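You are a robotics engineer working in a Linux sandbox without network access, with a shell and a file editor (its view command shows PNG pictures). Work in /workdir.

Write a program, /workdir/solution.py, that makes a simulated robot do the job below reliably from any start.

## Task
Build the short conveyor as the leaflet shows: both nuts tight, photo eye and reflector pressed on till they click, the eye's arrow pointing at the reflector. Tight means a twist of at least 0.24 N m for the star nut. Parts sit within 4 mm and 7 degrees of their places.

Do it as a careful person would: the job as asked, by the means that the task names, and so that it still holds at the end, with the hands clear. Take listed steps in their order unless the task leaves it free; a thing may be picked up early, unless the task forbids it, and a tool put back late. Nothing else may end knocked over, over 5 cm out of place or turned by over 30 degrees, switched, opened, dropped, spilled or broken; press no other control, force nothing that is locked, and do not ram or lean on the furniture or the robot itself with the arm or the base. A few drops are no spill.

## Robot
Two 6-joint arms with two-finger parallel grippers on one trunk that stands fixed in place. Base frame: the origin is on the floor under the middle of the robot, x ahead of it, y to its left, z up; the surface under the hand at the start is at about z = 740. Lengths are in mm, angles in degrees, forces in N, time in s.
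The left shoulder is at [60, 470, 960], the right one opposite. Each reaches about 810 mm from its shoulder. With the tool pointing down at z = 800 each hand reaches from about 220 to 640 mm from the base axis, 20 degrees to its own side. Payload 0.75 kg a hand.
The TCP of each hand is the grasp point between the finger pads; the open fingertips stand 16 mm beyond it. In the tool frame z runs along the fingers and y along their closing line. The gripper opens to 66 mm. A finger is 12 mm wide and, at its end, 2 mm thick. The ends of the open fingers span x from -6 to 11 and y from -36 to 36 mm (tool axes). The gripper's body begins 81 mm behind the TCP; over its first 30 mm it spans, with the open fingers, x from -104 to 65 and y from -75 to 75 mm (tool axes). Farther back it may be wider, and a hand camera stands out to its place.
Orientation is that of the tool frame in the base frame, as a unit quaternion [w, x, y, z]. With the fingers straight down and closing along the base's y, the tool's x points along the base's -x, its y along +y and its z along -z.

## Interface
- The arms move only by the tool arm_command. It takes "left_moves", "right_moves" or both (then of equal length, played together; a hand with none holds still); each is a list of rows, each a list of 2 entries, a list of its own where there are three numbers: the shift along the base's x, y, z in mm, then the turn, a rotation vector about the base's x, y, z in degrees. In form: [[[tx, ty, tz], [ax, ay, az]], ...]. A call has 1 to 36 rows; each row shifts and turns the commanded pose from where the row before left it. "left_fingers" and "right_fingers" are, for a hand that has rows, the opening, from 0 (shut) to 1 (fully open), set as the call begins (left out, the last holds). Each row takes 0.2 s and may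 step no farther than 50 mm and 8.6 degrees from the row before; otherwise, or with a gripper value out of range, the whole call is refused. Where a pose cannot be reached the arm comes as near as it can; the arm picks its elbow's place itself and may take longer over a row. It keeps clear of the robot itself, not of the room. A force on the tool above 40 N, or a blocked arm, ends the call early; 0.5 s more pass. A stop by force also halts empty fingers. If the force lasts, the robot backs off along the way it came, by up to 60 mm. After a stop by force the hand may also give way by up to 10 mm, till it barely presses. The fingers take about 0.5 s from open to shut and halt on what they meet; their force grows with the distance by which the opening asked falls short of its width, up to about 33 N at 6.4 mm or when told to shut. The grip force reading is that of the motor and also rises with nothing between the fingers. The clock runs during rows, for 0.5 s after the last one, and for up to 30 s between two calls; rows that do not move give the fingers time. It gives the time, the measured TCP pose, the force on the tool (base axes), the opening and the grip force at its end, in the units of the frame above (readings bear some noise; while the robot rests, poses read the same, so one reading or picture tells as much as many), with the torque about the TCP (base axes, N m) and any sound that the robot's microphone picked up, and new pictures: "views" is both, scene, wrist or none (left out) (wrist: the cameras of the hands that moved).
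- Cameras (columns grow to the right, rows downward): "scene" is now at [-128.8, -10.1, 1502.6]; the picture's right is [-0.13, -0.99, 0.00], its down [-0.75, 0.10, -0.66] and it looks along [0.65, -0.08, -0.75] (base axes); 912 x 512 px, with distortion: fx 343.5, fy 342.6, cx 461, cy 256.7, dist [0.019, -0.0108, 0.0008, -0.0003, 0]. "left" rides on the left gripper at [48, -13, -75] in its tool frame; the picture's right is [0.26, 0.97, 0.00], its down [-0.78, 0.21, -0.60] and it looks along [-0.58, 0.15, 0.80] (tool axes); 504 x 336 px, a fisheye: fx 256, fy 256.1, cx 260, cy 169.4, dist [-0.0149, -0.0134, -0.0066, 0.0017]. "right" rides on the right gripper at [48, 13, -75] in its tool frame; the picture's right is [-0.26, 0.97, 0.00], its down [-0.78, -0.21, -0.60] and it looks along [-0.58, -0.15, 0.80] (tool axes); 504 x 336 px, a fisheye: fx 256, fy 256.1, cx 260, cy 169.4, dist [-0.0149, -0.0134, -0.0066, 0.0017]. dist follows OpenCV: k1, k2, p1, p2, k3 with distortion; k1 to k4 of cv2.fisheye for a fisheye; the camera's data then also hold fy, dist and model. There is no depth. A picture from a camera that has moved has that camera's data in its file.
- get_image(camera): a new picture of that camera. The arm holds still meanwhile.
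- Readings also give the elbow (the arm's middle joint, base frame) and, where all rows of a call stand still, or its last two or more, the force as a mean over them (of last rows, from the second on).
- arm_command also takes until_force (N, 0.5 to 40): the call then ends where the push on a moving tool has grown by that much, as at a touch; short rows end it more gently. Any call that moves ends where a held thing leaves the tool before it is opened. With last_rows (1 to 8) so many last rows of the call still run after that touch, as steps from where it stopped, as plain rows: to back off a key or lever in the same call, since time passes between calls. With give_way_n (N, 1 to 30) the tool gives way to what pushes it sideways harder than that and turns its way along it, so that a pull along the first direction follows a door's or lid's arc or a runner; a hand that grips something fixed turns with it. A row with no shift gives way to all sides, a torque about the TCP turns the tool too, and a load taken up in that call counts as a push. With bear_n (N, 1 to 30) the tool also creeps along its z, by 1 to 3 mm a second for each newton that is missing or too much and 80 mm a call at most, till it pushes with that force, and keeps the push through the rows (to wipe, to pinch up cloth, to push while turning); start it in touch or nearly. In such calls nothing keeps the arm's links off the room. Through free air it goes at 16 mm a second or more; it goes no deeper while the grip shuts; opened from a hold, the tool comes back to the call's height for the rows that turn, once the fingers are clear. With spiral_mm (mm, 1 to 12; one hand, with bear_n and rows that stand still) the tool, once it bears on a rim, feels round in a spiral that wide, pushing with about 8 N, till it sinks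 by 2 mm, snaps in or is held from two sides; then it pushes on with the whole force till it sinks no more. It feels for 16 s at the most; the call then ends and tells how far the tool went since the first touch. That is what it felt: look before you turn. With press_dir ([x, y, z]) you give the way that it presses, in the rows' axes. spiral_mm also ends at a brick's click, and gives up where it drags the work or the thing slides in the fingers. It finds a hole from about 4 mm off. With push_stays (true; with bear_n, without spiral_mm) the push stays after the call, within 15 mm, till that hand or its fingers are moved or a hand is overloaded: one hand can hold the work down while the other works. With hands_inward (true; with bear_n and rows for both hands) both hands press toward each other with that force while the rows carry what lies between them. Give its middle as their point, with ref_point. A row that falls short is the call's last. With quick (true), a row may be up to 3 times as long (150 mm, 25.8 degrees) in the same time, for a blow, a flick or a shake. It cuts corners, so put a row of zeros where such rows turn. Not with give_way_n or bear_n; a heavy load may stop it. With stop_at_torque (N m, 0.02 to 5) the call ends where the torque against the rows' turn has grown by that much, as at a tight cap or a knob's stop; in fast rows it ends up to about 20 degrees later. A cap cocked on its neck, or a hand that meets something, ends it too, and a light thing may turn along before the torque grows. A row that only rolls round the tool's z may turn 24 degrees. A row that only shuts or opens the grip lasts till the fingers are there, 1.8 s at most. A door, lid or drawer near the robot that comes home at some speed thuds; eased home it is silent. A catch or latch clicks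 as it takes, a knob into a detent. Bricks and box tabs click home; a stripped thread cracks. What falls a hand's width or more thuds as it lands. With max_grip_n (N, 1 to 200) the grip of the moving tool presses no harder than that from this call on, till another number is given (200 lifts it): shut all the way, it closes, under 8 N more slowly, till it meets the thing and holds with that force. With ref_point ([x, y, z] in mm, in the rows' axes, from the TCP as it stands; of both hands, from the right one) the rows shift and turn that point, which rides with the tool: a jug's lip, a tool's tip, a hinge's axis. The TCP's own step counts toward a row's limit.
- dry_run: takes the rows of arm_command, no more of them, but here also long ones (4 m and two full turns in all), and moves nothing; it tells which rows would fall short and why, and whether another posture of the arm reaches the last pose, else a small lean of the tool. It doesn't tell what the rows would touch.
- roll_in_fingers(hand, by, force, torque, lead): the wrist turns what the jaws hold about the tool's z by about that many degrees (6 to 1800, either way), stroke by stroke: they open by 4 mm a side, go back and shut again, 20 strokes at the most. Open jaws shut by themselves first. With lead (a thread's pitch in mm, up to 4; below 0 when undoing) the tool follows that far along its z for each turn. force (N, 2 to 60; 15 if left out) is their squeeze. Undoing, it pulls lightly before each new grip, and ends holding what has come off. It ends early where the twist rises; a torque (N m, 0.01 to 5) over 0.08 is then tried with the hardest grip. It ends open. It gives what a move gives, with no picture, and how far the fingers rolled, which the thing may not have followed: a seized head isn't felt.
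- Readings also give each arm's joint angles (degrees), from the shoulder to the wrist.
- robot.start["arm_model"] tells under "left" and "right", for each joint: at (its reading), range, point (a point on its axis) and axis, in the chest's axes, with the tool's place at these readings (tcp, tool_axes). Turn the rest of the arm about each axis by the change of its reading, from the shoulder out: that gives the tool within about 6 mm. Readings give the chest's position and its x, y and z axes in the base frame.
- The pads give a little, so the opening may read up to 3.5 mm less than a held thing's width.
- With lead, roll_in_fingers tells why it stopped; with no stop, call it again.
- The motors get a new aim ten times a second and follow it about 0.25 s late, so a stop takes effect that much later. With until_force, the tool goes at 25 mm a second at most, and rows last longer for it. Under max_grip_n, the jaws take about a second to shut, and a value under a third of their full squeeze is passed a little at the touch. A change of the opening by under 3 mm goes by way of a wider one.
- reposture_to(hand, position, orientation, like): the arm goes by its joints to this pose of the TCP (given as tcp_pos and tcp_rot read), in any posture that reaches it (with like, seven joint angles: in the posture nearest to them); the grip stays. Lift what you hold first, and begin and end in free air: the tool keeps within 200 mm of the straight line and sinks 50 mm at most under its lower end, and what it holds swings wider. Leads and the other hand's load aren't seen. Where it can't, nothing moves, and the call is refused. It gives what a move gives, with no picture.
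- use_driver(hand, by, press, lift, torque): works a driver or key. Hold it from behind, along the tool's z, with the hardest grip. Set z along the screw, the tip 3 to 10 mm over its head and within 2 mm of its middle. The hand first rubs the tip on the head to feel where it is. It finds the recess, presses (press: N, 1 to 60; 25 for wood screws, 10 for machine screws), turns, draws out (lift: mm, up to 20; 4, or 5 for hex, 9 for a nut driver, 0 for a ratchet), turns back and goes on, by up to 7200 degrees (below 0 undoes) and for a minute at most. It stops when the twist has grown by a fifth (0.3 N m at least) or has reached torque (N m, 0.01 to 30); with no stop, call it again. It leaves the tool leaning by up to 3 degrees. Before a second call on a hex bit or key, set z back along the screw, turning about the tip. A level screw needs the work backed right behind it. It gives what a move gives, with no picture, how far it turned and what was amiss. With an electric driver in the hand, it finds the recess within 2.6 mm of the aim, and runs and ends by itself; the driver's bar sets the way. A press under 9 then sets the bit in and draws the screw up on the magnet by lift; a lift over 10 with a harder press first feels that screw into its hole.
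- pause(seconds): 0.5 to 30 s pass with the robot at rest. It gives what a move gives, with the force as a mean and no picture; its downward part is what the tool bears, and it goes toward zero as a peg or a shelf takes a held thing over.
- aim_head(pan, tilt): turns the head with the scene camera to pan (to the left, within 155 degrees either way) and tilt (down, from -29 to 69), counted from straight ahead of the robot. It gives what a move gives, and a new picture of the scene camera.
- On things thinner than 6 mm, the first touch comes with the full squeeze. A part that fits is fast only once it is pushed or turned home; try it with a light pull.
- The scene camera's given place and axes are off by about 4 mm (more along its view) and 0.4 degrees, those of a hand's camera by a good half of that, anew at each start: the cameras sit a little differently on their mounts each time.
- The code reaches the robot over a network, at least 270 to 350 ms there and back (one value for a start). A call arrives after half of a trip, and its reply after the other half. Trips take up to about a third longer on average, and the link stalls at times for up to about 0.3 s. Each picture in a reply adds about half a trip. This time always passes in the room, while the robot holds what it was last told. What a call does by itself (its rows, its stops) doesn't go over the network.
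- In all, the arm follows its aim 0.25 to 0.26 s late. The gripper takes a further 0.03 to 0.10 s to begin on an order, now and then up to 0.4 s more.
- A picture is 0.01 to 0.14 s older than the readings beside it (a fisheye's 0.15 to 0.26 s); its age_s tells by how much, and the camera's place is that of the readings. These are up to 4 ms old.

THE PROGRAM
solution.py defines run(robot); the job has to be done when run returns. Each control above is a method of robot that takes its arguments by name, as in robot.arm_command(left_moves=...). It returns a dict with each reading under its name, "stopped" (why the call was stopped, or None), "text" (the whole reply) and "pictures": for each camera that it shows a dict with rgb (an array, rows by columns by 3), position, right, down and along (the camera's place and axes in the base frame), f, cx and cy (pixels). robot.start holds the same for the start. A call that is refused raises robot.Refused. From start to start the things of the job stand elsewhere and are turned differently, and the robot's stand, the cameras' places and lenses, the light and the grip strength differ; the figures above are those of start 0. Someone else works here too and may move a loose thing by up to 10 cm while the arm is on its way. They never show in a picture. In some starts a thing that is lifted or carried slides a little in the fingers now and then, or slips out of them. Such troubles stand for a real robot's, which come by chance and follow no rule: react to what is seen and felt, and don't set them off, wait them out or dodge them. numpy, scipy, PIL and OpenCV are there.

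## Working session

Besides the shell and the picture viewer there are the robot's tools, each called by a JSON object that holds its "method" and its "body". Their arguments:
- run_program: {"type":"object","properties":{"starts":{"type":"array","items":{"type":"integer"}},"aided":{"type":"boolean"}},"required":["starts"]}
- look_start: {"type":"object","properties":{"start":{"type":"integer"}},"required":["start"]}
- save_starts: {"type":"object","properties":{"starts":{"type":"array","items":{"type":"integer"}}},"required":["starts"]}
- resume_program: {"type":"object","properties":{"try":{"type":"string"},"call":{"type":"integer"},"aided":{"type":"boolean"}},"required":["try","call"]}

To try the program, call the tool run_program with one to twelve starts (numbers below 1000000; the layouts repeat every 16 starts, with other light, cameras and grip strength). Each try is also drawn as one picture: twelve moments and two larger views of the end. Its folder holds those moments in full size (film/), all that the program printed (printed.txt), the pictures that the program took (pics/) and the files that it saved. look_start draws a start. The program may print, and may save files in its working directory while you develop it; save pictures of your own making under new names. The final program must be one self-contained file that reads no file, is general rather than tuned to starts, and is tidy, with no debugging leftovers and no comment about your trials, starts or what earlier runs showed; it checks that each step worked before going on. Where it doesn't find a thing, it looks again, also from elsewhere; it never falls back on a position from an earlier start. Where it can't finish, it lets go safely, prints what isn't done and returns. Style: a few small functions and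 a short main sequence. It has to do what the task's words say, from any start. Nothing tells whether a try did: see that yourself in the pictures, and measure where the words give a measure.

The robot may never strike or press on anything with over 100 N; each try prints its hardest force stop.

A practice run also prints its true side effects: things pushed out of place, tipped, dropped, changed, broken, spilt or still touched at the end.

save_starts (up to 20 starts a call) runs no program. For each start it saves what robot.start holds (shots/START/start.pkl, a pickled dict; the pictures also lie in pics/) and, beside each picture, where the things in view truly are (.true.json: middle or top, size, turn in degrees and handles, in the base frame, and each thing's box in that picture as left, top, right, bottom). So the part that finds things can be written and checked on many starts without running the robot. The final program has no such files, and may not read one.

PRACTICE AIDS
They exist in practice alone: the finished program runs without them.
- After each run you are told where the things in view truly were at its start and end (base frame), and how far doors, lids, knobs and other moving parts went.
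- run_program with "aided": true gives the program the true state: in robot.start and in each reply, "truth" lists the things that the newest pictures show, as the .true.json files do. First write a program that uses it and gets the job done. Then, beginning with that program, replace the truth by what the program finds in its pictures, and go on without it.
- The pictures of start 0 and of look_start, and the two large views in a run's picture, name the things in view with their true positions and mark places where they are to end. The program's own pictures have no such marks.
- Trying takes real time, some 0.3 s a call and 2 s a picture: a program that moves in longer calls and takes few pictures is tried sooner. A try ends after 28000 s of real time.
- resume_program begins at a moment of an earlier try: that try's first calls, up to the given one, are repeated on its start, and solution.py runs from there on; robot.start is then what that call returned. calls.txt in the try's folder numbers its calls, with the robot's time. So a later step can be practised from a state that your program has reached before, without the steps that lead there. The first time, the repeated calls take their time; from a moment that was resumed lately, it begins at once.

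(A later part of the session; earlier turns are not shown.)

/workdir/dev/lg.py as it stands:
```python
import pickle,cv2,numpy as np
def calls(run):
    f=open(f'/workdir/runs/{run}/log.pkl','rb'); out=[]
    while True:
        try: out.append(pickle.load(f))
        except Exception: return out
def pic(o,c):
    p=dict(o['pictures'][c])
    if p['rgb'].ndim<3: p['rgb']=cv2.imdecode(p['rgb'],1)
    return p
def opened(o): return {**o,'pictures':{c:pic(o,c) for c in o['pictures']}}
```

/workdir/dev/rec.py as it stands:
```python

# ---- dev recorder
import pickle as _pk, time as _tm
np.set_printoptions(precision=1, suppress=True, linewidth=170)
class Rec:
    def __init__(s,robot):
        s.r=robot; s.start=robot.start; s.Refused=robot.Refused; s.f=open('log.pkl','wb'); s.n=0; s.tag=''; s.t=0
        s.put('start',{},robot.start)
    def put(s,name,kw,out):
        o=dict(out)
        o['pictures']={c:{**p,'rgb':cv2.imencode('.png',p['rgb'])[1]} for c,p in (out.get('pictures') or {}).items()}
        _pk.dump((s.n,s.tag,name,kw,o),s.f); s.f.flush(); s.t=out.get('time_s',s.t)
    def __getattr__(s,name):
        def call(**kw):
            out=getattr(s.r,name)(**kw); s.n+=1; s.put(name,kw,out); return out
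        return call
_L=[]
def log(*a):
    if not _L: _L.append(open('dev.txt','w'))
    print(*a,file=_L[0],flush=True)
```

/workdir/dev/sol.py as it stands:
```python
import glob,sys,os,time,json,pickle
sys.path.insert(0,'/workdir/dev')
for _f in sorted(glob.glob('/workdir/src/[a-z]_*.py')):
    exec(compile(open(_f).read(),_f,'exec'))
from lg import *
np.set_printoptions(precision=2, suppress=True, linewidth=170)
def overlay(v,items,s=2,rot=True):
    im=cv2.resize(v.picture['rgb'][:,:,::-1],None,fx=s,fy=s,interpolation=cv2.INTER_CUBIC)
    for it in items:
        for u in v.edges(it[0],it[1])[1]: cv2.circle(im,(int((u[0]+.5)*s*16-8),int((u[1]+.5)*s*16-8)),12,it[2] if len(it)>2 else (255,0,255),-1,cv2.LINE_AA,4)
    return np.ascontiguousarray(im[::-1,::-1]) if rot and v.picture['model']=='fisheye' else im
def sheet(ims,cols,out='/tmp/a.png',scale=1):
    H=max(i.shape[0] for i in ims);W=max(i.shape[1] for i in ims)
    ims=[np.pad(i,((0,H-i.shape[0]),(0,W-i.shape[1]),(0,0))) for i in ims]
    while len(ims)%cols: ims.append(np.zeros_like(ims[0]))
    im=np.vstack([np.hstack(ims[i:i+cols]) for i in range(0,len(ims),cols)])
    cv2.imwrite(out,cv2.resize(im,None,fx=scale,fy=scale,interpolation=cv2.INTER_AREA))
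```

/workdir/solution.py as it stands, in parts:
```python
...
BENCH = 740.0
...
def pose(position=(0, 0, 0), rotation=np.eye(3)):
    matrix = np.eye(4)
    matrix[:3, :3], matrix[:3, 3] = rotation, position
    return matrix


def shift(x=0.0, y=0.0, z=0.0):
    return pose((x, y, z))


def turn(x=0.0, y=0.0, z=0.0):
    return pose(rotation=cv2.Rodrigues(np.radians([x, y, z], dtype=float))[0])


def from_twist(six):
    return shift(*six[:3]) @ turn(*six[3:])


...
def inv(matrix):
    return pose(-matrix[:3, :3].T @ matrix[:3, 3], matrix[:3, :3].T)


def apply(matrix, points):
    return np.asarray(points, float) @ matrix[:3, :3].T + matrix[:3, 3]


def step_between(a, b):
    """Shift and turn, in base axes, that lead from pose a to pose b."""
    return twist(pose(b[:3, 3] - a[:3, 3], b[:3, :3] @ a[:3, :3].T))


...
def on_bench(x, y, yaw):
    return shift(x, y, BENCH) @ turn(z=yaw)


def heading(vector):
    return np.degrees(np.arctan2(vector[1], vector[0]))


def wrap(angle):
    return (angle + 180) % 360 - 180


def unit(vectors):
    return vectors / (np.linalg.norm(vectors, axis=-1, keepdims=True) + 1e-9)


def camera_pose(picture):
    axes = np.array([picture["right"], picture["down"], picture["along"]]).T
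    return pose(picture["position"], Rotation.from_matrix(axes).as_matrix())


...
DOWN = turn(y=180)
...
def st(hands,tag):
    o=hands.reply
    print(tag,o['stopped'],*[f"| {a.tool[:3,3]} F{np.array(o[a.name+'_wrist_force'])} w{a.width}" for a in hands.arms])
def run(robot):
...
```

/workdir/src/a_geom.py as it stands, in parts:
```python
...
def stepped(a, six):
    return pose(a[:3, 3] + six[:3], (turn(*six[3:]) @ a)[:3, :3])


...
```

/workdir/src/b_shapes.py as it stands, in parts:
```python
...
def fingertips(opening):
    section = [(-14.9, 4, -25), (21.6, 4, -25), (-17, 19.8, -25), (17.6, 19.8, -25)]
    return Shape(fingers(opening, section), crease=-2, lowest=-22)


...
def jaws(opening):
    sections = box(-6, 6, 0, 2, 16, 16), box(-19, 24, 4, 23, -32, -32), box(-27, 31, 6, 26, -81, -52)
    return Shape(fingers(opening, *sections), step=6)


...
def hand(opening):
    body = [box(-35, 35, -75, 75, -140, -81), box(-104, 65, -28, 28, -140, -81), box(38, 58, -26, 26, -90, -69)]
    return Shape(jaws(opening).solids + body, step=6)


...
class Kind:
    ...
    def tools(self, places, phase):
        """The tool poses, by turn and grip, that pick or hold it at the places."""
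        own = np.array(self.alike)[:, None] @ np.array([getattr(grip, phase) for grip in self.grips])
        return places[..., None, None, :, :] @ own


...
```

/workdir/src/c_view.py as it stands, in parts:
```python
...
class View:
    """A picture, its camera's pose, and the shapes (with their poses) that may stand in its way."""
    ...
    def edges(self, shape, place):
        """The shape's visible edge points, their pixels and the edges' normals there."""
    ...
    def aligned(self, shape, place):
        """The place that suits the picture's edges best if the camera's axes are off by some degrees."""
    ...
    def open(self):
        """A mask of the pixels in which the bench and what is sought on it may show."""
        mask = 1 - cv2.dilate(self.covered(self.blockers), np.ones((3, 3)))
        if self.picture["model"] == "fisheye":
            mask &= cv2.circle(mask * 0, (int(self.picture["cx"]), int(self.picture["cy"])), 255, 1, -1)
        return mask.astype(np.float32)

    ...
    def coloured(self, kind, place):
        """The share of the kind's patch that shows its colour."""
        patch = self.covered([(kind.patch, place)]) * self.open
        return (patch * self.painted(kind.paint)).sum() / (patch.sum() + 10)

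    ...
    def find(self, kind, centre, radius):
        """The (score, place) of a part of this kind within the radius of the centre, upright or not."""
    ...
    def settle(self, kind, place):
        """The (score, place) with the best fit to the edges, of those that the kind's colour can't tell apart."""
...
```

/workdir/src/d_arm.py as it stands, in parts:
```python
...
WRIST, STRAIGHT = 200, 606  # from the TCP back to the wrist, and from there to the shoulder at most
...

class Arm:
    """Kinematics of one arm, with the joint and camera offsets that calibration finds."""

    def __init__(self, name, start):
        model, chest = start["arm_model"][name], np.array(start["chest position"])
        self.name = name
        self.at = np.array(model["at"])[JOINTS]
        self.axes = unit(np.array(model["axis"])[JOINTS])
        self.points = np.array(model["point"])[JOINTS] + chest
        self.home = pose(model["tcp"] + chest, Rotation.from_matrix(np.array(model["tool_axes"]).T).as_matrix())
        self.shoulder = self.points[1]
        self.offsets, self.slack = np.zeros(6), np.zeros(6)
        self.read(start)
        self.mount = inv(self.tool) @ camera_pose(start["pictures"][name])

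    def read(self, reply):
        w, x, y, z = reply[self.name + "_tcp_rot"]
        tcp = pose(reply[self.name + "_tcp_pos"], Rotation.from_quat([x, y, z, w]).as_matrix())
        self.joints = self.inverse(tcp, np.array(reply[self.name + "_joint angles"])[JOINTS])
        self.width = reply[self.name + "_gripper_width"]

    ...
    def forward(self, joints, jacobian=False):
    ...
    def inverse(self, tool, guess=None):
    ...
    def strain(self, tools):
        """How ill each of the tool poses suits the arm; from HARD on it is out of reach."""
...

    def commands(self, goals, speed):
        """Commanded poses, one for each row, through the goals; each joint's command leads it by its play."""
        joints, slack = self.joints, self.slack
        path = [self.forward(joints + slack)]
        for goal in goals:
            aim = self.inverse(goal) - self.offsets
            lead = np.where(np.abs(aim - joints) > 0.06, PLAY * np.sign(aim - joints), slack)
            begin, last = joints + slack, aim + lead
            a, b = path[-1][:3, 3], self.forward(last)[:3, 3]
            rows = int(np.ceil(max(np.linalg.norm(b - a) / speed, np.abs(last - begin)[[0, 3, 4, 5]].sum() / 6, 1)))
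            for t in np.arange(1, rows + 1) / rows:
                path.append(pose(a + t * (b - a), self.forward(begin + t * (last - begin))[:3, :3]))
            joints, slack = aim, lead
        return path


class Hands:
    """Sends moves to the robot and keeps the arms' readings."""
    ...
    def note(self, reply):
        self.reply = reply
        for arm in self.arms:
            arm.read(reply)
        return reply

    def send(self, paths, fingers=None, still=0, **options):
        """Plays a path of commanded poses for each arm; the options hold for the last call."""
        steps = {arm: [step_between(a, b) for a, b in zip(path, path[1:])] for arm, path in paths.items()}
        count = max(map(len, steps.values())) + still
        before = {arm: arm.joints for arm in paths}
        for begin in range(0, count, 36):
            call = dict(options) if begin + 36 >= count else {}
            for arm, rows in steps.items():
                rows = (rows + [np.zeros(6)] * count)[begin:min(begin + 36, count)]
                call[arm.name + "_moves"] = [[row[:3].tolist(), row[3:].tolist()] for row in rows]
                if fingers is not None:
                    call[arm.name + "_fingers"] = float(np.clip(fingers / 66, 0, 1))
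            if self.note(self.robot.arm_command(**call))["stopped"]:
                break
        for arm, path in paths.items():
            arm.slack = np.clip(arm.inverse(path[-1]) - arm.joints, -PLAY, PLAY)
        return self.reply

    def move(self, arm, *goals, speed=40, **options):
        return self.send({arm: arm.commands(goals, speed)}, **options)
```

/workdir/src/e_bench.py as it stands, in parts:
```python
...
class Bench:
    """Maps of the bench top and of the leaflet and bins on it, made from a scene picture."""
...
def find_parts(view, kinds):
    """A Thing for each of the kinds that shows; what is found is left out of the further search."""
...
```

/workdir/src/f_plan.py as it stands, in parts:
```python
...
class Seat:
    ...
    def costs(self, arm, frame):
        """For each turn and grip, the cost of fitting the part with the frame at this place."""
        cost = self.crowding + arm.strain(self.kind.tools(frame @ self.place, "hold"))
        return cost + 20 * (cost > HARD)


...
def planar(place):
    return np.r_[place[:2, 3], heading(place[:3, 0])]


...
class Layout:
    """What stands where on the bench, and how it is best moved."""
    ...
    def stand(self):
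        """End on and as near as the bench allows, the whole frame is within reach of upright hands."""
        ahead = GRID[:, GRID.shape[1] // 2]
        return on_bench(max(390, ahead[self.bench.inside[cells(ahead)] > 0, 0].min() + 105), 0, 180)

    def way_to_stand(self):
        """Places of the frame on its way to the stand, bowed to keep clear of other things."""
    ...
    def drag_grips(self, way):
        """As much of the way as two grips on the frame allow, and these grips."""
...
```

```bash
cd /workdir && python3 - <<'E'
s=open('src/d_arm.py').read()
s=s.rstrip()+'''

    def reach(self, arm, goal, within=1.0, speed=15, **options):
        """Moves to the goal and makes up for what the soft joints leave over."""
        for _ in range(4):
            self.move(arm, goal, speed=speed, **options)
            if self.reply["stopped"]:
                raise Trouble("the hand met something")
            if np.linalg.norm(step_between(arm.tool, goal) * (1, 1, 0.5, 2, 2, 2)) < within:
                break

    def rest(self, arms, rows, **options):
        return self.send({arm: [arm.forward(arm.joints + arm.slack)] for arm in arms}, still=rows, **options)

    def picture(self, arm):
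        return self.rest([arm], 1, views="wrist")["pictures"][arm.name]


'''
s=s.replace('''class Arm:''','''class Trouble(Exception):
    """A step went wrong; a new look may mend it."""


class Arm:''',1)
s=s.replace('''    def commands(''','''    def way(self, a, b):
        """The poses that the tool passes between two poses."""
        begin, end = self.inverse(a), self.inverse(b)
        count = 2 + int(np.linalg.norm(b[:3, 3] - a[:3, 3]) / 25 + np.abs(end - begin)[5] / 10)
        return [pose(position, self.forward(joints)[:3, :3])
                for position, joints in zip(np.linspace(a[:3, 3], b[:3, 3], count), np.linspace(begin, end, count))]

    def commands(''')
s=s.replace('''        self.shoulder = self.points[1]
''','''        self.shoulder, self.side = self.points[1], np.sign(self.points[1, 1])
        self.parking = shift(200, 564 * self.side, 1050) @ turn(z=20 * self.side) @ DOWN
''').replace('''        before = {arm: arm.joints for arm in paths}
''','')
open('src/d_arm.py','w').write(s)
E
cat > src/g_calib.py <<'E'
# ---------------------------------------------------------------- calibration

def viewpoint(arm, target, swing, lean, distance):
    """A tool pose within reach from which the hand's camera looks toward the target."""
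    tool = turn(z=heading(target - arm.shoulder) + arm.side * swing) @ turn(y=-lean) @ DOWN
    camera = tool @ arm.mount
    tool[:3, 3] = target - distance * camera[:3, :3] @ unit(np.array([0, -0.15, 1])) - camera[:3, 3]
    tool[2, 3] = max(tool[2, 3], BENCH + 135)
    while np.linalg.norm(apply(tool, (0, 0, -WRIST)) - arm.shoulder) > 560:
        tool[:3, 3] += 5 * unit((arm.shoulder - tool[:3, 3]) * (1, 1, 0))
    return tool


def solve_offsets(arms, mounts, sights, frame):
    """Sets the joints' offsets and the cameras' mounts so that all sights of the frame agree; gives its place."""
    def errors(x):
        for arm, values in zip(arms, x[3:].reshape(2, 12)):
            arm.offsets, arm.mount = values[:6], mounts[arm] @ from_twist(values[6:])
        misses = []
        for arm, joints, seen in sights:
            ahead = shift(*apply(inv(seen), (0, 0, 200))[:2], 40)
            place = arm.forward(joints + arm.offsets) @ arm.mount @ seen
            misses += list(step_between(on_bench(*x[:3]) @ ahead, place @ ahead) / np.repeat((0.6, 0.15), 3))
        return np.r_[misses, (x[:3] - planar(frame)) / 20, x[3:] / np.tile(np.repeat((4, 4, 0.5, 0.2), 3), 2)]

    x = least_squares(errors, np.r_[planar(frame), np.zeros(24)], loss="soft_l1").x
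    return on_bench(*x[:3]), np.abs(errors(x)[:6 * len(sights)]).reshape(-1, 6).max(1)


def calibrate(hands, frame):
    """Each hand's camera looks at its own fingertips and at the frame from several sides."""
    tour = [(60, 0, 0, 270), (40, 50, 10, 230), (100, -45, 5, 210), (70, 20, 30, 300), (130, -10, -12, 190)]
    shots, mounts = [], {}
    for arm in hands.arms:
        for aside, *angles in tour:
            goal = viewpoint(arm, frame[:3, 3] + (-40, arm.side * aside, 40), *angles)
            hands.move(arm, *[shift(z=80) @ goal] * (aside == tour[0][0]), goal, still=1)
            shots.append((arm, hands.picture(arm), arm.joints))
        brightest = np.max([picture["rgb"] for _, picture, _ in shots[-len(tour):]], axis=0)
        view = View({**shots[-1][1], "rgb": brightest}, arm.mount)
        _, tips = view.fit(fingertips(arm.width), np.eye(4), np.repeat((3, 0.3), 3), (20, 14, 10, 6, 4, 3, 2, 2))
        mounts[arm] = arm.mount = inv(tips) @ arm.mount
        hands.move(arm, shift(z=80) @ goal, arm.parking)
    for again in (False, True):
        sights = []
        for arm, picture, joints in shots:
            tool = arm.forward(joints + arm.offsets)
            view = View(picture, tool @ arm.mount, [(jaws(66), tool)])
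            start = frame if again else view.aligned(FRAME.shape, frame)
            score, place = view.fit(FRAME.shape, start, np.repeat((30, 10), 3), (8, 6, 4, 3, 2, 2))
            if score > 0.6:
                sights.append((arm, joints, inv(view.camera) @ place))
        if min(sum(sight[0] is arm for sight in sights) for arm in hands.arms) < 2 + again:
            raise Trouble("the hands' cameras don't make out the frame")
        frame, _ = solve_offsets(hands.arms, mounts, sights, frame)
    return frame


E
cat > src/h_job.py <<'E'
# ---------------------------------------------------------------- handling

class Builder:
    """Finds, moves and fits the parts."""

    def __init__(self, robot):
        self.robot, self.hands = robot, Hands(robot)
        self.layout, self.scene_error = None, np.eye(4)

    def scene(self, pan=0):
        picture = self.hands.note(self.robot.aim_head(pan=pan, tilt=50))["pictures"]["scene"]
        return View(picture, self.scene_error @ camera_pose(picture))

    def get_ready(self):
        self.hands.send({arm: arm.commands([arm.parking], 40) for arm in self.hands.arms}, fingers=66)
        view = self.scene()
        bench = Bench(view)
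        view.open = view.open * bench.pixels
        things = find_parts(view, KIT)
        frame = calibrate(self.hands, things[0].place)
        self.scene_error = shift(*(frame - things[0].place)[:2, 3])
        for thing in things:
            thing.place = self.scene_error @ thing.place
        things[0].place = frame
        self.layout = Layout(self.hands.arms, bench, things)

    def park(self, arm):
        if np.linalg.norm((arm.tool - arm.parking)[:3, 3]) > 60:
            self.travel(arm, arm.parking)

    def travel(self, arm, goal, part=None, held=None, **options):
        """Takes the hand, and the part that it holds, to the goal, no higher than it must."""
        start, best = arm.tool, (-np.inf,)
        way, shapes = arm.way(start, goal), [(hand(round(arm.width)), np.eye(4))]
        shapes += [(part.kind.shape, held)] if part else []
        for level in min(start[2, 3], goal[2, 3]) + np.arange(0, 220, 20):
            heights = np.linspace(max(start[2, 3], level), max(goal[2, 3], level), len(way))
            raised = [shift(z=height - tool[2, 3]) @ tool for height, tool in zip(heights, way)]
            room = min(self.layout.gap((shape, tool @ place), part) for tool in raised for shape, place in shapes)
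            best = max(best, (room - level / 50, raised), key=first)
            if room >= AMPLE:
                break
        up, over = best[1][0], best[1][-1]
        if up[2, 3] > start[2, 3] + 5:
            self.hands.move(arm, up, speed=20)
        self.hands.move(arm, over, speed=35, **options)
        if over[2, 3] > goal[2, 3] + 5 and not self.hands.reply["stopped"]:
            self.hands.move(arm, goal, speed=20)
        if self.hands.reply["stopped"]:
            raise Trouble("the hand was stopped on its way")

    def view(self, arm, *blockers):
        picture = self.hands.picture(arm)
        return View(picture, arm.tool @ arm.mount, [(jaws(round(arm.width)), arm.tool), *blockers])

    def look_at(self, arm, part):
        """Corrects the part's place from a picture of the hand's camera."""
        view = self.view(arm, self.layout.assembly)
        for radius in (0, 25, 130):
            start = view.find(part.kind, part.place[:2, 3], radius)[1] if radius else part.place
            if start is not None:
                _, place = view.settle(part.kind, start)
                score, place = view.fit(part.kind.shape, place, (3, 3, 2, 0.5, 0.5, 3), (3, 2, 2))
                if score > 0.6 and view.coloured(part.kind, place) > 0.6:
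                    part.place = place
                    return
        raise Trouble(f"the {part.kind.name} isn't where it was")

    def look_at_frame(self, view):
        score, place = view.fit(*self.layout.assembly, (4, 4, 2, 0.4, 0.4, 2))
        if score < 0.5:
            raise Trouble("the frame isn't where it was")
        self.layout.frame.place = place

    def pick(self, part, seat, way):
        """Looks at the part, grips it and gives the plan for it."""
        plan = self.layout.plan(part, seat, way)
        for back in (90, 40, 40, 40):
            arm, last = plan.arm, plan.pick
            self.park(self.hands.left if arm is self.hands.right else self.hands.right)
            self.travel(arm, last @ shift(z=-back), fingers=66)
            self.look_at(arm, part)
            plan = self.layout.plan(part, seat, way)
            if back < 90 and plan.arm is arm and np.abs(step_between(last, plan.pick)).max() < 6:
                break
        grip = part.kind.grips[plan.grip]
        self.hands.reach(arm, plan.pick @ shift(z=-25), 2, fingers=grip.opening)
        self.hands.reach(arm, plan.pick, 1.5, speed=8)
        self.hands.rest([arm], 4, fingers=0)
        if not -6 < arm.width - grip.width < 4 + 10 * (grip.pick != grip.hold).any():
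            raise Trouble(f"the fingers missed the {part.kind.name}")
        return plan

    def look_in_hand(self, arm, part, held):
        """The part's pose in the tool frame, and a view of what lies beyond it."""
        view = self.view(arm)
        own = View(view.picture, arm.mount, [(jaws(round(arm.width)), np.eye(4))])
        score, held = own.fit(part.kind.shape, held, (3, 0.7, 3, 1, 4, 1), (8, 6, 4, 3, 2, 2))
        if score < 0.4 or arm.width < 2:
            raise Trouble(f"the {part.kind.name} is not in the hand")
        part.place = arm.tool @ held
        view.blockers.append(part.body)
        return held, view

    def let_go(self, arm, opening):
        self.hands.rest([arm], 3, fingers=opening)
        self.hands.move(arm, arm.tool @ shift(z=-45), speed=10)

    def put_down(self, part, plan):
        arm, kind = plan.arm, part.kind
        held = inv(kind.grips[plan.grip].hold)
        spot = plan.spot @ kind.alike[arm.strain(kind.tools(plan.spot, "hold")[:, plan.grip]).argmin()]
        self.travel(arm, shift(z=30) @ spot @ inv(held), part, held)
        held, _ = self.look_in_hand(arm, part, held)
        self.hands.reach(arm, shift(z=10) @ spot @ inv(held), 3)
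        self.hands.move(arm, shift(z=-2) @ spot @ inv(held), speed=5)
        part.place = spot
        self.let_go(arm, kind.grips[plan.grip].opening)

    def line_up(self, arm, part, held, target, height):
        """Brings the held part over its target on the frame; gives its pose in the tool frame."""
        for _ in range(4):
            held, view = self.look_in_hand(arm, part, held)
            self.look_at_frame(view)
            goal = shift(z=height) @ self.layout.frame.place @ target @ inv(held)
            off = np.linalg.norm(step_between(arm.tool, goal) * (1, 1, 0.3, 2, 2, 2))
            self.hands.reach(arm, goal, 0.8, speed=8)
            if off < 3:
                break
        return held

    def lower(self, arm, goal, depth):
        """Lets the held part down to the goal; tells whether it got there."""
        for height in np.linspace(depth, 0, 1 + int(np.ceil(depth / 7)))[1:]:
            for _ in range(2):
                self.hands.move(arm, shift(z=height) @ goal, speed=5)
                if arm.tool[2, 3] < goal[2, 3] + height + 2.5:
                    break
            else:
                self.hands.rest([arm], 4, bear_n=8, spiral_mm=4, press_dir=[0, 0, -1])
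                if arm.tool[2, 3] > goal[2, 3] + height + 2.5:
                    return False
        return True

    def fit(self, part, plan, seat):
        arm, kind, frame = plan.arm, part.kind, self.layout.frame
        grip = kind.grips[plan.grip]
        held = inv(grip.hold)
        target = shift(z=seat.drop) @ seat.place @ kind.alike[seat.costs(arm, frame.place)[:, plan.grip].argmin()]
        free = seat.depth - seat.drop
        self.travel(arm, shift(z=free + 20) @ frame.place @ target @ inv(held), part, held)
        held = self.line_up(arm, part, held, target, free + 4)
        goal = frame.place @ target @ inv(held)
        if kind is NUT:
            self.lower(arm, shift(z=free) @ goal, 4)
            self.hands.rest([arm], 4, bear_n=6, spiral_mm=3)
            for _ in range(3):
                self.hands.note(self.robot.roll_in_fingers(hand=arm.name, by=1800, torque=0.4, lead=1.5))
                if "1800" not in self.hands.reply["text"]:
                    break
        elif kind in (EYE, REFLECTOR):
            self.lower(arm, shift(z=5) @ goal, free - 1)
            self.hands.rest([arm], 8, bear_n=20, press_dir=[0, 0, -1])
        else:
            self.lower(arm, goal, free + 4)
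        part.place = arm.tool @ held
        self.let_go(arm, grip.width + (5 if kind is BRAKE else 10))
        view = self.view(arm)
        self.layout.parts.remove(part)
        self.layout.fitted += 1

    def drag(self):
        """Two hands take the frame to its stand, in as many goes as their reach needs."""
        hands, layout = self.hands, self.layout
        for _ in range(6):
            if np.abs(step_between(layout.frame.place, layout.stand()) / (10, 10, 9, 9, 9, 4)).max() < 1:
                return
            way, grips = layout.drag_grips(layout.way_to_stand())
            for arm, grip in grips.items():
                self.travel(arm, way[0] @ grip.pick @ shift(z=-70), fingers=grip.opening + 8)
                self.look_at_frame(self.view(arm))
                hands.reach(arm, layout.frame.place @ grip.pick @ shift(z=-25), 3)
                hands.reach(arm, layout.frame.place @ grip.pick, 2.5, speed=8)
            error = on_bench(*planar(layout.frame.place)) @ inv(way[0])
            hands.rest(hands.arms, 4, fingers=0)
            for piece in np.array_split(way[1:], 1 + len(way) // 6):
                hands.send({arm: arm.commands(shift(z=3) @ error @ piece @ grip.hold, 40) for arm, grip in grips.items()})
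                if hands.reply["stopped"]:
                    break
            ends = [planar(arm.tool @ inv(grip.hold)) for arm, grip in grips.items()]
            layout.frame.place = on_bench(*(np.mean(ends, axis=0)[:2]), ends[0][2] + wrap(ends[1][2] - ends[0][2]) / 2)
            hands.rest(hands.arms, 3, fingers=42)
            hands.send({arm: arm.commands([arm.tool @ shift(z=-60)], 15) for arm in grips})
            self.look_at_frame(self.view(hands.left))
            layout.frame.place = on_bench(*planar(layout.frame.place))
            for arm in hands.arms:
                self.park(arm)
        raise Trouble("the frame won't come to its stand")

    def nearest(self, parts, seat, way):
        return min((part for part in parts if part.kind is seat.kind), key=lambda part: self.layout.plan(part, seat, way).cost)

    def make_room(self):
        """Clears the frame's way, and passes parts across that the other hand has to fit."""
        way, waiting = self.layout.way_to_stand(), list(self.layout.parts)
        for seat in sorted((seat for seat in SEATS if not seat.kind.raised), key=lambda seat: seat.kind is not BAR):
            part = self.nearest(waiting, seat, way)
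            waiting.remove(part)
            for _ in range(3):
                if self.layout.plan(part, seat, way).spot is None:
                    break
                plan = self.pick(part, seat, way)
                if plan.spot is None:
                    self.let_go(plan.arm, 66)
                else:
                    self.put_down(part, plan)

    def fill(self, seat):
        way = [self.layout.frame.place]
        part = self.nearest(self.layout.parts, seat, way)
        for _ in range(3):
            plan = self.pick(part, seat, way)
            if plan.spot is None:
                return self.fit(part, plan, seat)
            self.put_down(part, plan)


E
cat > src/z_main.py <<'E'
def run(robot):
    builder = Builder(robot)
    try:
        builder.get_ready()
        builder.make_room()
        builder.drag()
        for seat in SEATS:
            builder.fill(seat)
    except Trouble as trouble:
        print("Not done:", trouble)
    for arm in builder.hands.arms:
        builder.park(arm)
E
cat > dev/tail.py <<'E'

# ---- dev tracing
import os as _os, traceback as _tb
_R=[None]; _depth=[0]; _fits=[]
_os.makedirs('ov',exist_ok=True); cv2.setNumThreads(1)
def _short(x):
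    if isinstance(x,np.ndarray) and x.shape==(4,4): return str(np.r_[x[:3,3],heading(x[:3,0]),np.degrees(np.arccos(min(1,abs(x[2,2]))))])
    if isinstance(x,Thing): return x.kind.name+_short(x.place)
    if isinstance(x,Arm): return x.name
    if isinstance(x,Seat): return f'seat{SEATS.index(x)}'
    if isinstance(x,tuple) and hasattr(x,'_fields') and 'spot' in x._fields: return f'plan({x.cost:.1f} {x.arm.name} g{x.grip} {_short(x.pick)} {None if x.spot is None else planar(x.spot)})'
    if isinstance(x,(int,float,bool,str,np.floating,np.bool_)): return str(round(float(x),1)) if isinstance(x,float) else str(x)
    return ''
def _trace(cls,name):
    f=getattr(cls,name)
    def g(self,*a,**k):
        log(' '*_depth[0]+f'>{name} #{_R[0].n} t{_R[0].t:.0f}',*[_short(x) for x in a]); _depth[0]+=1; _R[0].tag=name
        try: r=f(self,*a,**k)
        except Trouble as e: log(' '*_depth[0]+f'!{name}',e); raise
        finally: _depth[0]-=1
        if _short(r): log(' '*_depth[0]+f'<{name}',_short(r))
        return r
    setattr(cls,name,g)
for _n in [n for n,f in vars(Builder).items() if callable(f) and n[0]!='_' and n not in('view','nearest','park')]: _trace(Builder,_n)
_fit=View.fit
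def _fit2(self,shape,place,spread,*a):
    sc,P=_fit(self,shape,place,spread,*a)
    if __import__('sys')._getframe(1).f_code.co_name not in('settle','<listcomp>','<genexpr>'):
        n=f'{_R[0].n:04d}_{sum(x==_R[0].n for x in _fits)}'; _fits.append(_R[0].n)
        log(' '*_depth[0]+f'fit {n} {sc:.2f}',step_between(place,P))
        _pk.dump((self.camera,place,P,sc,_R[0].tag,self.edges(shape,P)[1].astype(np.float32)),open(f'ov/{n}.pkl','wb'))
    return sc,P
View.fit=_fit2
_move=Hands.move
def _move2(self,arm,*goals,**k):
    r=_move(self,arm,*goals,**k); log(' '*_depth[0]+f'. #{_R[0].n} z{goals[-1][2,3]-BENCH:.0f} err',step_between(goals[-1],arm.tool),'F',np.array(r[arm.name+'_wrist_force']).round(),'w',arm.width,r['stopped'] or ''); return r
Hands.move=_move2
_note=Hands.note
def _note2(self,r):
    _note(self,r)
    extra=[l for l in r['text'].split('\n') if not any(l.startswith(p) for p in('time_s','left_','right_','chest','head ','The picture','pictures'))and l.strip()]
    if extra: log(' '*_depth[0]+f'~ #{_R[0].n}',' | '.join(extra)[:400])
    return r
Hands.note=_note2
_run=run
def run(robot):
    _R[0]=Rec(robot); t0=_tm.process_time()
    try: _run(_R[0])
    except Exception: log(_tb.format_exc()); print(_tb.format_exc()[-400:])
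    print('sim',round(_R[0].t),'cpu',round(_tm.process_time()-t0))
E
cat > mk.sh <<'E'
#!/bin/bash
cd /workdir
if [ "$1" = final ]; then cat src/[a-z]_*.py > solution.py; else cat src/[a-z]_*.py dev/rec.py dev/tail.py $1 > solution.py; fi
python3 -c "
import ast;ast.parse(open('solution.py').read())"; python3 -m pyflakes solution.py 2>/dev/null | head; wc -l solution.py
E
chmod +x mk.sh; ./mk.sh; python3 - <<'E'
import sys; sys.path.insert(0,'/workdir/dev')
from lg import *
print(calls('009_start7')[5][4]['text'])
E
```

```text
1275 solution.py
time_s: 11.6
left_tcp_pos: [455.6, 78.6, 781.4]
left_tcp_rot: [0.091, 0.684, 0.719, -0.09]
left_wrist_force: [-13.7, 10.9, 2.1]
left_moment: [-0.23, -0.18, 0.09]
left_gripper_width: 50.0
left_grip_force: 0.1
left_joint angles: [40.9, 46.9, 0.0, 72.5, 13.7, 51.4, -54.0]
left_elbow: [256.8, 298.8, 1120.7]
right_tcp_pos: [467.7, -166.8, 783.1]
right_tcp_rot: [0.001, 0.726, -0.688, 0.001]
right_wrist_force: [-13.5, -10.8, 3.1]
right_moment: [0.21, -0.27, 0.04]
right_gripper_width: 49.8
right_grip_force: 0.0
right_joint angles: [36.7, 43.7, 0.0, 77.0, -0.1, 59.4, -56.4]
right_elbow: [260.6, -319.5, 1135.4]
left joints allow a turn about the tool's z of: [120.0, -230.0]
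right joints allow a turn about the tool's z of: [230.0, -120.0]
chest position: [-0.1, 0.2, 960.3]
chest axes: [[1.0, 0.0, 0.0], [0.0, 1.0, 0.0], [0.0, 0.0, 1.0]]
head pan, tilt: [9.3, 53.6]
```

```bash
cd /workdir && sed -i "s/'left_','right_'/'left','right'/" dev/tail.py && ./mk.sh
```

```text
1275 solution.py
```

{"method": "run_program", "body": {"starts": [0,5,6,8], "aided": true}}

```text
start 0: the program ran to its end; ended at 560 s after 223 calls; force stops 1, the hardest at 40 N; side effects: cv roller1 is still touched; picture: runs/010_start0/film.png
truly, at the start (base frame, mm): conveyor frame middle [544.0, -78.0, 782.0], turned -88.0 degrees; plain roller middle [366.0, 273.0, 769.0], turned -3.0 degrees; plain roller middle [526.0, 264.0, 769.0], turned -3.0 degrees; plain roller middle [606.0, 259.0, 769.0], turned -3.0 degrees; brake roller middle [446.0, 268.0, 769.0], turned -3.0 degrees; end stop middle [562.0, -453.0, 770.0], turned 79.0 degrees; guide bar middle [297.0, -46.0, 753.0], turned -89.0 degrees; guide bar middle [349.0, -111.0, 753.0], turned 90.0 degrees; star nut middle [473.0, -308.0, 750.0], turned -145.0 degrees; star nut middle [553.0, -305.0, 750.0], turned -129.0 degrees; photo eye middle [307.0, -379.0, 759.0], turned 30.0 degrees; reflector middle [318.0, -445.0, 762.0], turned 81.0 degrees; roller cradle middle [486.0, 266.0, 746.0], turned -93.0 degrees
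truly, at the end (base frame, mm): conveyor frame middle [388.0, 5.0, 780.0], turned 180.0 degrees; plain roller middle [368.0, 273.0, 769.0], turned -3.0 degrees; plain roller middle [197.0, 559.0, 1073.0], turned -179.0 degrees; plain roller middle [608.0, 259.0, 769.0], turned -3.0 degrees; brake roller middle [448.0, 268.0, 769.0], turned -3.0 degrees; end stop middle [232.0, 5.0, 790.0], turned 180.0 degrees; guide bar middle [520.0, 480.0, 753.0], turned 0.0 degrees; guide bar middle [488.0, -571.0, 753.0], turned 0.0 degrees; star nut middle [293.0, 209.0, 750.0], turned -150.0 degrees; star nut middle [553.0, -305.0, 750.0], turned -129.0 degrees; photo eye middle [307.0, -379.0, 759.0], turned 30.0 degrees; reflector middle [318.0, -445.0, 762.0], turned 81.0 degrees
Not done: the frame isn't where it was
sim 560 cpu 89

start 5: the program ran to its end; ended at 331 s after 113 calls; force stops 0; side effects: cv nut0 is still touched; picture: runs/010_start5/film.png
truly, at the start (base frame, mm): conveyor frame middle [544.0, 3.0, 782.0], turned -99.0 degrees; plain roller middle [402.0, 440.0, 769.0], turned -26.0 degrees; plain roller middle [546.0, 369.0, 769.0], turned -26.0 degrees; plain roller middle [618.0, 334.0, 769.0], turned -26.0 degrees; brake roller middle [474.0, 404.0, 769.0], turned -26.0 degrees; end stop middle [512.0, -344.0, 770.0], turned -41.0 degrees; guide bar middle [305.0, 191.0, 753.0], turned 87.0 degrees; guide bar middle [364.0, 34.0, 753.0], turned 92.0 degrees; star nut middle [317.0, -200.0, 750.0], turned -91.0 degrees; star nut middle [368.0, -199.0, 750.0], turned 171.0 degrees; photo eye middle [350.0, -288.0, 759.0], turned 16.0 degrees; reflector middle [386.0, -437.0, 762.0], turned -155.0 degrees; roller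 cradle middle [510.0, 387.0, 746.0], turned -116.0 degrees
truly, at the end (base frame, mm): conveyor frame middle [544.0, 3.0, 782.0], turned -99.0 degrees; plain roller middle [402.0, 440.0, 769.0], turned -26.0 degrees; plain roller middle [546.0, 369.0, 769.0], turned -26.0 degrees; plain roller middle [618.0, 334.0, 769.0], turned -26.0 degrees; brake roller middle [474.0, 404.0, 769.0], turned -26.0 degrees; end stop middle [512.0, -344.0, 770.0], turned -41.0 degrees; guide bar middle [495.0, 604.0, 753.0], turned -179.0 degrees; guide bar middle [503.0, -537.0, 753.0], turned -180.0 degrees; star nut middle [205.0, 562.0, 1063.0], turned 51.0 degrees; star nut middle [368.0, -199.0, 750.0], turned 171.0 degrees; photo eye middle [350.0, -288.0, 759.0], turned 16.0 degrees; reflector middle [386.0, -437.0, 762.0], turned -155.0 degrees
Not done: the star nut is not in the hand
sim 331 cpu 69

start 6: the program ran to its end; ended at 272 s after 83 calls; force stops 0; side effects: none; picture: runs/010_start6/film.png
truly, at the start (base frame, mm): conveyor frame middle [470.0, 30.0, 782.0], turned -90.0 degrees; plain roller middle [317.0, 381.0, 769.0], turned -8.0 degrees; plain roller middle [476.0, 357.0, 769.0], turned -8.0 degrees; plain roller middle [555.0, 346.0, 769.0], turned -8.0 degrees; brake roller middle [396.0, 369.0, 769.0], turned -8.0 degrees; end stop middle [642.0, -82.0, 770.0], turned -174.0 degrees; guide bar middle [273.0, -68.0, 753.0], turned 91.0 degrees; guide bar middle [317.0, 11.0, 753.0], turned -90.0 degrees; star nut middle [469.0, -221.0, 750.0], turned -160.0 degrees; star nut middle [512.0, -335.0, 750.0], turned -105.0 degrees; photo eye middle [350.0, -224.0, 759.0], turned 155.0 degrees; reflector middle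 [368.0, -348.0, 762.0], turned 6.0 degrees; roller cradle middle [436.0, 363.0, 746.0], turned -98.0 degrees
truly, at the end (base frame, mm): conveyor frame middle [470.0, 30.0, 782.0], turned -90.0 degrees; plain roller middle [317.0, 381.0, 769.0], turned -8.0 degrees; plain roller middle [476.0, 357.0, 769.0], turned -8.0 degrees; plain roller middle [555.0, 346.0, 769.0], turned -8.0 degrees; brake roller middle [396.0, 369.0, 769.0], turned -8.0 degrees; end stop middle [551.0, -218.0, 750.0], turned 73.0 degrees; guide bar middle [468.0, -485.0, 753.0], turned 0.0 degrees; guide bar middle [471.0, 568.0, 753.0], turned 0.0 degrees; star nut middle [373.0, -456.0, 756.0], turned 57.0 degrees; star nut middle [512.0, -335.0, 750.0], turned -105.0 degrees; photo eye middle [350.0, -224.0, 759.0], turned 155.0 degrees; reflector middle [368.0, -348.0, 762.0], turned 6.0 degrees; roller cradle middle [436.0, 363.0, 746.0], turned -98.0 degrees
Not done: the hand was stopped on its way
sim 272 cpu 63

start 8: the program ran to its end; ended at 226 s after 66 calls; force stops 0; side effects: none; picture: runs/010_start8/film.png
truly, at the start (base frame, mm): conveyor frame middle [547.0, 82.0, 782.0], turned -87.0 degrees; plain roller middle [351.0, 382.0, 769.0], turned 7.0 degrees; plain roller middle [510.0, 400.0, 769.0], turned 7.0 degrees; plain roller middle [590.0, 409.0, 769.0], turned 7.0 degrees; brake roller middle [431.0, 391.0, 769.0], turned 7.0 degrees; end stop middle [507.0, -248.0, 770.0], turned -178.0 degrees; guide bar middle [303.0, 48.0, 753.0], turned -88.0 degrees; guide bar middle [356.0, 63.0, 753.0], turned -94.0 degrees; star nut middle [560.0, -210.0, 750.0], turned 127.0 degrees; star nut middle [452.0, -298.0, 750.0],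 turned -86.0 degrees; photo eye middle [373.0, -176.0, 759.0], turned 150.0 degrees; reflector middle [420.0, -366.0, 762.0], turned -73.0 degrees; roller cradle middle [471.0, 395.0, 746.0], turned -83.0 degrees
truly, at the end (base frame, mm): conveyor frame middle [547.0, 82.0, 782.0], turned -87.0 degrees; plain roller middle [351.0, 382.0, 769.0], turned 7.0 degrees; plain roller middle [510.0, 400.0, 769.0], turned 7.0 degrees; plain roller middle [590.0, 409.0, 769.0], turned 7.0 degrees; brake roller middle [431.0, 391.0, 769.0], turned 7.0 degrees; end stop middle [507.0, -248.0, 770.0], turned -178.0 degrees; guide bar middle [498.0, -478.0, 753.0], turned -180.0 degrees; guide bar middle [335.0, 64.0, 750.0], turned -92.0 degrees; star nut middle [560.0, -210.0, 750.0], turned 127.0 degrees; star nut middle [452.0, -298.0, 750.0], turned -86.0 degrees; photo eye middle [373.0, -176.0, 759.0], turned 150.0 degrees; reflector middle [420.0, -366.0, 762.0], turned -73.0 degrees; roller cradle middle [471.0, 395.0, 746.0], turned -83.0 degrees
Not done: the guide bar is not in the hand
sim 226 cpu 56
```

```bash
cd /workdir && cut -c1-170 runs/010_start0/dev.txt | awk 'NR<95'
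```

```text
>get_ready #0 t0
 >scene #1 t6
 . #3 z203 err [ 0.7  2.6 -1.8 -0.2 -0.3  0.4] F [ 10. -10.   5.] w 66.0 
 . #5 z156 err [-4.   5.3 -4.5  1.5 -0.4 -0.2] F [-10.  17.  -0.] w 66.0 
 . #7 z145 err [-0.1 -3.8 -0.  -0.3  2.8  0.2] F [-18.  16.  -2.] w 66.0 
 . #9 z159 err [  0.6   2.6 -11.9   1.3   0.6   0.1] F [  8. -15.  -2.] w 66.0 
 . #11 z139 err [-1.2  3.   0.7 -0.6  0.7  0.8] F [-19.  16.  -2.] w 66.0 
 fit 0012_0 0.98 [-1.3  0.1 -0.6 -0.  -0.   0. ]
 . #13 z310 err [ 3.8 -2.8  6.  -0.1 -0.8 -0.2] F [ 1. -1. -9.] w 66.0 
 . #14 z202 err [-0.7 -0.8 -8.5 -0.9  0.7  0. ] F [3. 2. 6.] w 65.7 
 . #16 z155 err [ -2.9  -5.5 -10.3  -1.3   0.9  -0.1] F [-14. -15.  -1.] w 65.7 
 . #18 z144 err [ 0.6  3.2 -5.5  0.1  2.1 -0.2] F [17. 10. -3.] w 65.7 
 . #21 z159 err [ 4.  -0.7  6.6 -1.6 -0.8 -0. ] F [ 7. 10. -4.] w 65.7 
 . #23 z137 err [-2.4  1.6 -2.7  0.3  0.9 -0.3] F [-20. -12.  -2.] w 65.7 
 fit 0024_0 1.00 [-2.1 -1.   0.8 -0.  -0.   0. ]
 . #25 z310 err [ 1.9  1.3  6.6 -0.2 -1.   0.4] F [ 6. -3.  1.] w 65.7 
 fit 0025_0 0.82 [ 2.1 -3.4 -0.5 -0.4 -0.3 -0.3]
 fit 0025_1 0.86 [ 1.2 -0.2 -0.9 -0.3 -0.5  0.6]
 fit 0025_2 0.87 [-0.9 -1.7 -2.6  0.3  0.7 -0.3]
 fit 0025_3 0.80 [ 2.8  0.6  1.4  0.2 -0.9  0.1]
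 fit 0025_4 0.92 [ 1.8 -0.6 -0.7  0.1 -0.1  0. ]
 fit 0025_5 0.83 [-2.  -0.3  1.1  1.6  0.9  0.6]
 fit 0025_6 0.55 [ 2.8  1.5 -0.   1.9 -1.7  0.4]
 fit 0025_7 0.72 [-1.1  0.2  4.6  2.4  0.8 -0.2]
 fit 0025_8 0.80 [ 2.2 -0.7 -2.6  0.1  0.   2.1]
 fit 0025_9 0.85 [-2.9  0.3  4.2  2.4  1.2  0.5]
 fit 0025_10 0.82 [ 0.3  0.  -0.4 -0.1  0.  -0. ]
 fit 0025_11 0.86 [-0.1 -0.5  0.1  0.1 -0.1  0. ]
 fit 0025_12 0.86 [-0.2  0.  -0.  -0.   0.1 -0.1]
 fit 0025_13 0.81 [-0.1  0.3 -0.3  0.  -0.1  0.1]
 fit 0025_14 0.92 [ 0.2  0.1  0.7 -0.  -0.  -0. ]
 fit 0025_15 0.83 [-0.9 -0.1  0.4  0.1  0.1  0. ]
 fit 0025_16 0.82 [-1.   1.1  0.6  0.1  0.2  0. ]
 fit 0025_17 0.83 [-0.2 -0.1  0.2 -0.   0.5 -0. ]
 fit 0025_18 0.80 [ 0.6 -0.  -0.2 -0.   0.   0.1]
 fit 0025_19 0.85 [ 0.1  0.2  0.5  0.2 -0.2 -0.1]
>make_room #25 t106
 >pick #25 t106 guide bar[ 354.8 -112.5  739.8   90.1    0. ] seat5 
  >travel #25 t106 right [ 354.8 -112.5  853.8  -89.9    0. ]
   . #26 z114 err [-3.4 -2.9 -7.1 -0.4  0.9 -0.6] F [-11. -13.   0.] w 65.7 
  >look_at #26 t141 right guide bar[ 354.8 -112.5  739.8   90.1    0. ]
   fit 0027_0 0.85 [-0.  -0.   0.6  0.  -0.1 -0. ]
  >travel #27 t142 right [ 353.1 -119.2  804.5  -89.7    0.2]
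   . #28 z65 err [-0.9  2.2 -0.5  0.   0.4  0.1] F [1. 3. 5.] w 65.7 
  >look_at #28 t145 right guide bar[ 353.2 -119.1  740.5   90.3    0.2]
   fit 0029_0 0.82 [-0.  -0.3  0.4 -0.  -0.2 -0. ]
  >travel #29 t146 right [ 352.8 -113.   805.   -89.7    0.4]
   . #30 z65 err [-0.3 -2.1 -4.9 -0.6  0.3  0.2] F [-10. -12.   2.] w 65.7 
  >look_at #30 t148 right guide bar[ 353.3 -113.   741.    90.3    0.4]
   fit 0031_0 0.84 [ 0.  -0.2  0.2 -0.  -0.2  0. ]
  . #32 z50 err [ 0.2  0.1 -4.1 -0.2  0.1  0. ] F [2. 2. 5.] w 36.0 
  . #33 z50 err [-1.5 -2.3 -5.2 -0.7  0.4  0.2] F [11. 12. -6.] w 36.0 
  . #34 z50 err [-1.4 -1.7 -2.8 -0.3  0.2  0. ] F [ 7.  9. -7.] w 36.0 
  . #35 z50 err [-0.9 -1.1 -1.  -0.3  0.2  0. ] F [-3. -2. -8.] w 36.0 
  . #36 z25 err [-0.1  0.5  1.9  0.4 -0.2  0. ] F [1. 2. 5.] w 36.0 
 <pick plan(6.1 right g5 [ 353.2 -113.7  765.3  -89.8    0.7] [ 495. -570.    0.])
 >put_down #37 t158 guide bar[ 353.5 -113.7  741.3   90.2    0.7] plan(6.1 right g5 [ 353.2 -113.7  765.3  -89.8    0.7] [ 495. -570.    0.])
  >travel #37 t158 right [ 495. -570.  794.  180.    0.] guide bar[ 353.5 -113.7  741.3   90.2    0.7] [  0.   0.  24. 180.   0.]
   . #38 z146 err [ -1.2  -0.8 -10.   -0.8   0.6  -0.1] F [ -1.  -0. -11.] w 19.6 
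   . #39 z146 err [-0.8  4.6 18.8 -1.2 -1.5  0. ] F [-15.   4.  -3.] w 19.6 
   . #40 z54 err [-0.6  1.6  3.3 -0.2 -0.3 -0.3] F [4. 0. 3.] w 19.6 
  >look_in_hand #40 t168 right guide bar[ 353.5 -113.7  741.3   90.2    0.7] [  0.   0.  24. 180.   0.]
   fit 0041_0 0.87 [ 0.2  0.  -0.  -0.1 -0.5 -0. ]
  . #42 z34 err [-4.6 -0.3 -3.1  0.2  0.7 -0.2] F [-14.   5.   2.] w 19.6 
  . #43 z34 err [ 1.  -2.1 -1.1 -0.2 -0.4 -0.2] F [-2. -0. -6.] w 19.6 
  . #44 z22 err [-0.4  0.2  2.8 -0.1 -0.6  0.3] F [ 1. -2.  9.] w 19.6 
  >let_go #44 t174 right 36
   . #46 z67 err [-2.5  1.  -7.3  0.4  1.   0.1] F [-1.  0. -8.] w 35.7 
 >pick #46 t177 guide bar[302.3 -46.9 740.1  90.7   0. ] seat6 
  >travel #46 t177 right [ 200. -564. 1050.  160.    0.]
   . #47 z80 err [-0.5  0.2  1.7  0.   0.  -0. ] F [-3. -2. -8.] w 35.7 
   . #48 z310 err [ 2.9 -0.1  5.9 -0.4 -0.9  0.3] F [ 1.  1. -8.] w 35.7 
  >travel #48 t184 left [302.1 -29.7 852.6  90.7  10. ]
   . #49 z113 err [  2.1   5.5 -13.6   1.2   0.8  -0. ] F [-10.  18.   0.] w 66.0 
  >look_at #49 t190 left guide bar[302.3 -46.9 740.1  90.7   0. ]
   fit 0050_0 1.00 [-0.   0.2  0.3  0.  -0.   0. ]
  >travel #50 t191 left [300.1 -38.  803.8  91.   10. ]
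   . #51 z64 err [-3.4  2.3 -8.4  1.4  0.9 -0.4] F [-6. 14.  4.] w 66.0 
  >look_at #51 t193 left guide bar[300.2 -46.5 740.6  91.    0. ]
   fit 0052_0 0.80 [ 0.   0.1  0.1  0.  -0.   0. ]
  . #53 z49 err [ -1.8   0.4 -10.5   0.8   0.4   0.2] F [-2.  6.  4.] w 35.8 
  . #54 z49 err [ -2.6   0.6 -11.9   0.8   0.5   0.2] F [  8. -17.  -3.] w 35.8 
  . #55 z49 err [-2.2  0.7 -6.5  0.7  0.3 -0.2] F [  6. -16.  -7.] w 35.8 
  . #56 z49 err [ 0.9 -0.1  0.3 -0.  -0.1 -0. ] F [  8. -18.  -5.] w 35.8 
  . #57 z25 err [ 0.4 -1.   5.7 -0.7 -0.2 -0.2] F [-9. 19.  5.] w 35.8 
  . #58 z25 err [-0.5 -0.3 -1.1 -0.1 -0.1 -0.2] F [-8. 18.  3.] w 35.8 
 <pick plan(6.5 left g6 [300.4 -44.4 764.6  91.   10. ] [520. 480.   0.])
 >put_down #59 t205 guide bar[300.5 -46.  740.7  91.    0.1] plan(6.5 left g6 [300.4 -44.4 764.6  91.   10. ] [520. 480.   0.])
  >travel #59 t205 left [518.4 480.  793.9 180.   10. ] guide bar[300.5 -46.  740.7  91.    0.1] [  2.6   0.   23.8 180.   10. ]
   . #60 z123 err [ -0.9   0.4 -11.    1.1   0.7   0. ] F [ 2. -4. -9.] w 19.5 
   . #61 z123 err [-1.4 -7.5 25.5  1.4 -2.8 -0.3] F [-15.  -0.  -2.] w 19.5 
   . #62 z54 err [-4.3  2.6  2.4  0.4  0.5  0.4] F [ 2. -2.  3.] w 19.5 
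  >look_in_hand #62 t215 left guide bar[300.5 -46.  740.7  91.    0.1] [  2.6   0.   23.8 180.   10. ]
   fit 0063_0 0.83 [-0.3 -0.3 -1.9 -0.5 -1.3 -0.1]
```

```bash
cd /workdir && cat > dev/t17.py <<'E'
from sol import *
import matplotlib; matplotlib.use('Agg'); import matplotlib.pyplot as plt
fig,ax=plt.subplots(4,3,figsize=(13,9))
rows=[]
for r,run in enumerate(sys.argv[1:]):
    L=calls(run); st=opened(L[0][4])
    for k,n in enumerate(('left','right')):
        a=Arm(n,st); cmd=a.tool; prev=a.joints; D=[]
        for i,tag,name,kw,o in L[1:]:
            if name!='arm_command': continue
            if o['stopped'] or 'bear_n' in kw: break
            if n+'_moves' not in kw: continue
            P=[cmd]
            for t,w in kw[n+'_moves']: P.append(stepped(P[-1],np.r_[t,w]))
            cmd=P[-1]; a.read(o); q=a.inverse(cmd,a.joints); 
            if np.abs(step_between(P[0],cmd)).max()<1e-6: continue
            mv=[p for p0,p in zip(P,P[1:]) if np.abs(step_between(p0,p)).max()>1e-6]
            last=q-a.inverse(([P[0]]+mv)[-2],q)
            D.append(np.r_[q-a.joints,a.joints-prev,last,np.linalg.norm((a.tool[:3,3]-a.shoulder)[:2]),a.width<60 and o[n+'_grip_force']>10,i]); prev=a.joints
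        D=np.array(D); rows.append(D)
        if r<2:
          for c,j in enumerate((0,1,2)):
            moved=np.abs(D[:,6+j])>.1
            ax[2*r+k,c].scatter(D[:,18],D[:,j],c=np.where(moved,np.where(D[:,12+j]>0,'r','b'),'0.6'),s=np.where(D[:,19],40,8)); ax[2*r+k,c].grid(); ax[2*r+k,c].set_title(f'{run} {n} j{j}',fontsize=8)
        print(run,n,[ (np.median(D[(D[:,6+j]>.15)&(D[:,12+j]>0),j]).round(2).item(),np.median(D[(D[:,6+j]<-.15)&(D[:,12+j]<0),j]).round(2).item()) for j in range(6)])
plt.tight_layout(); plt.savefig('/tmp/a.png',dpi=80)
E
python3 dev/t17.py 010_start0 010_start5 010_start6 010_start8
```

```text
Traceback (most recent call last):
  File "/workdir/dev/t17.py", line 2, in <module>
    import matplotlib; matplotlib.use('Agg'); import matplotlib.pyplot as plt
    ^^^^^^^^^^^^^^^^^
ModuleNotFoundError: No module named 'matplotlib'
```

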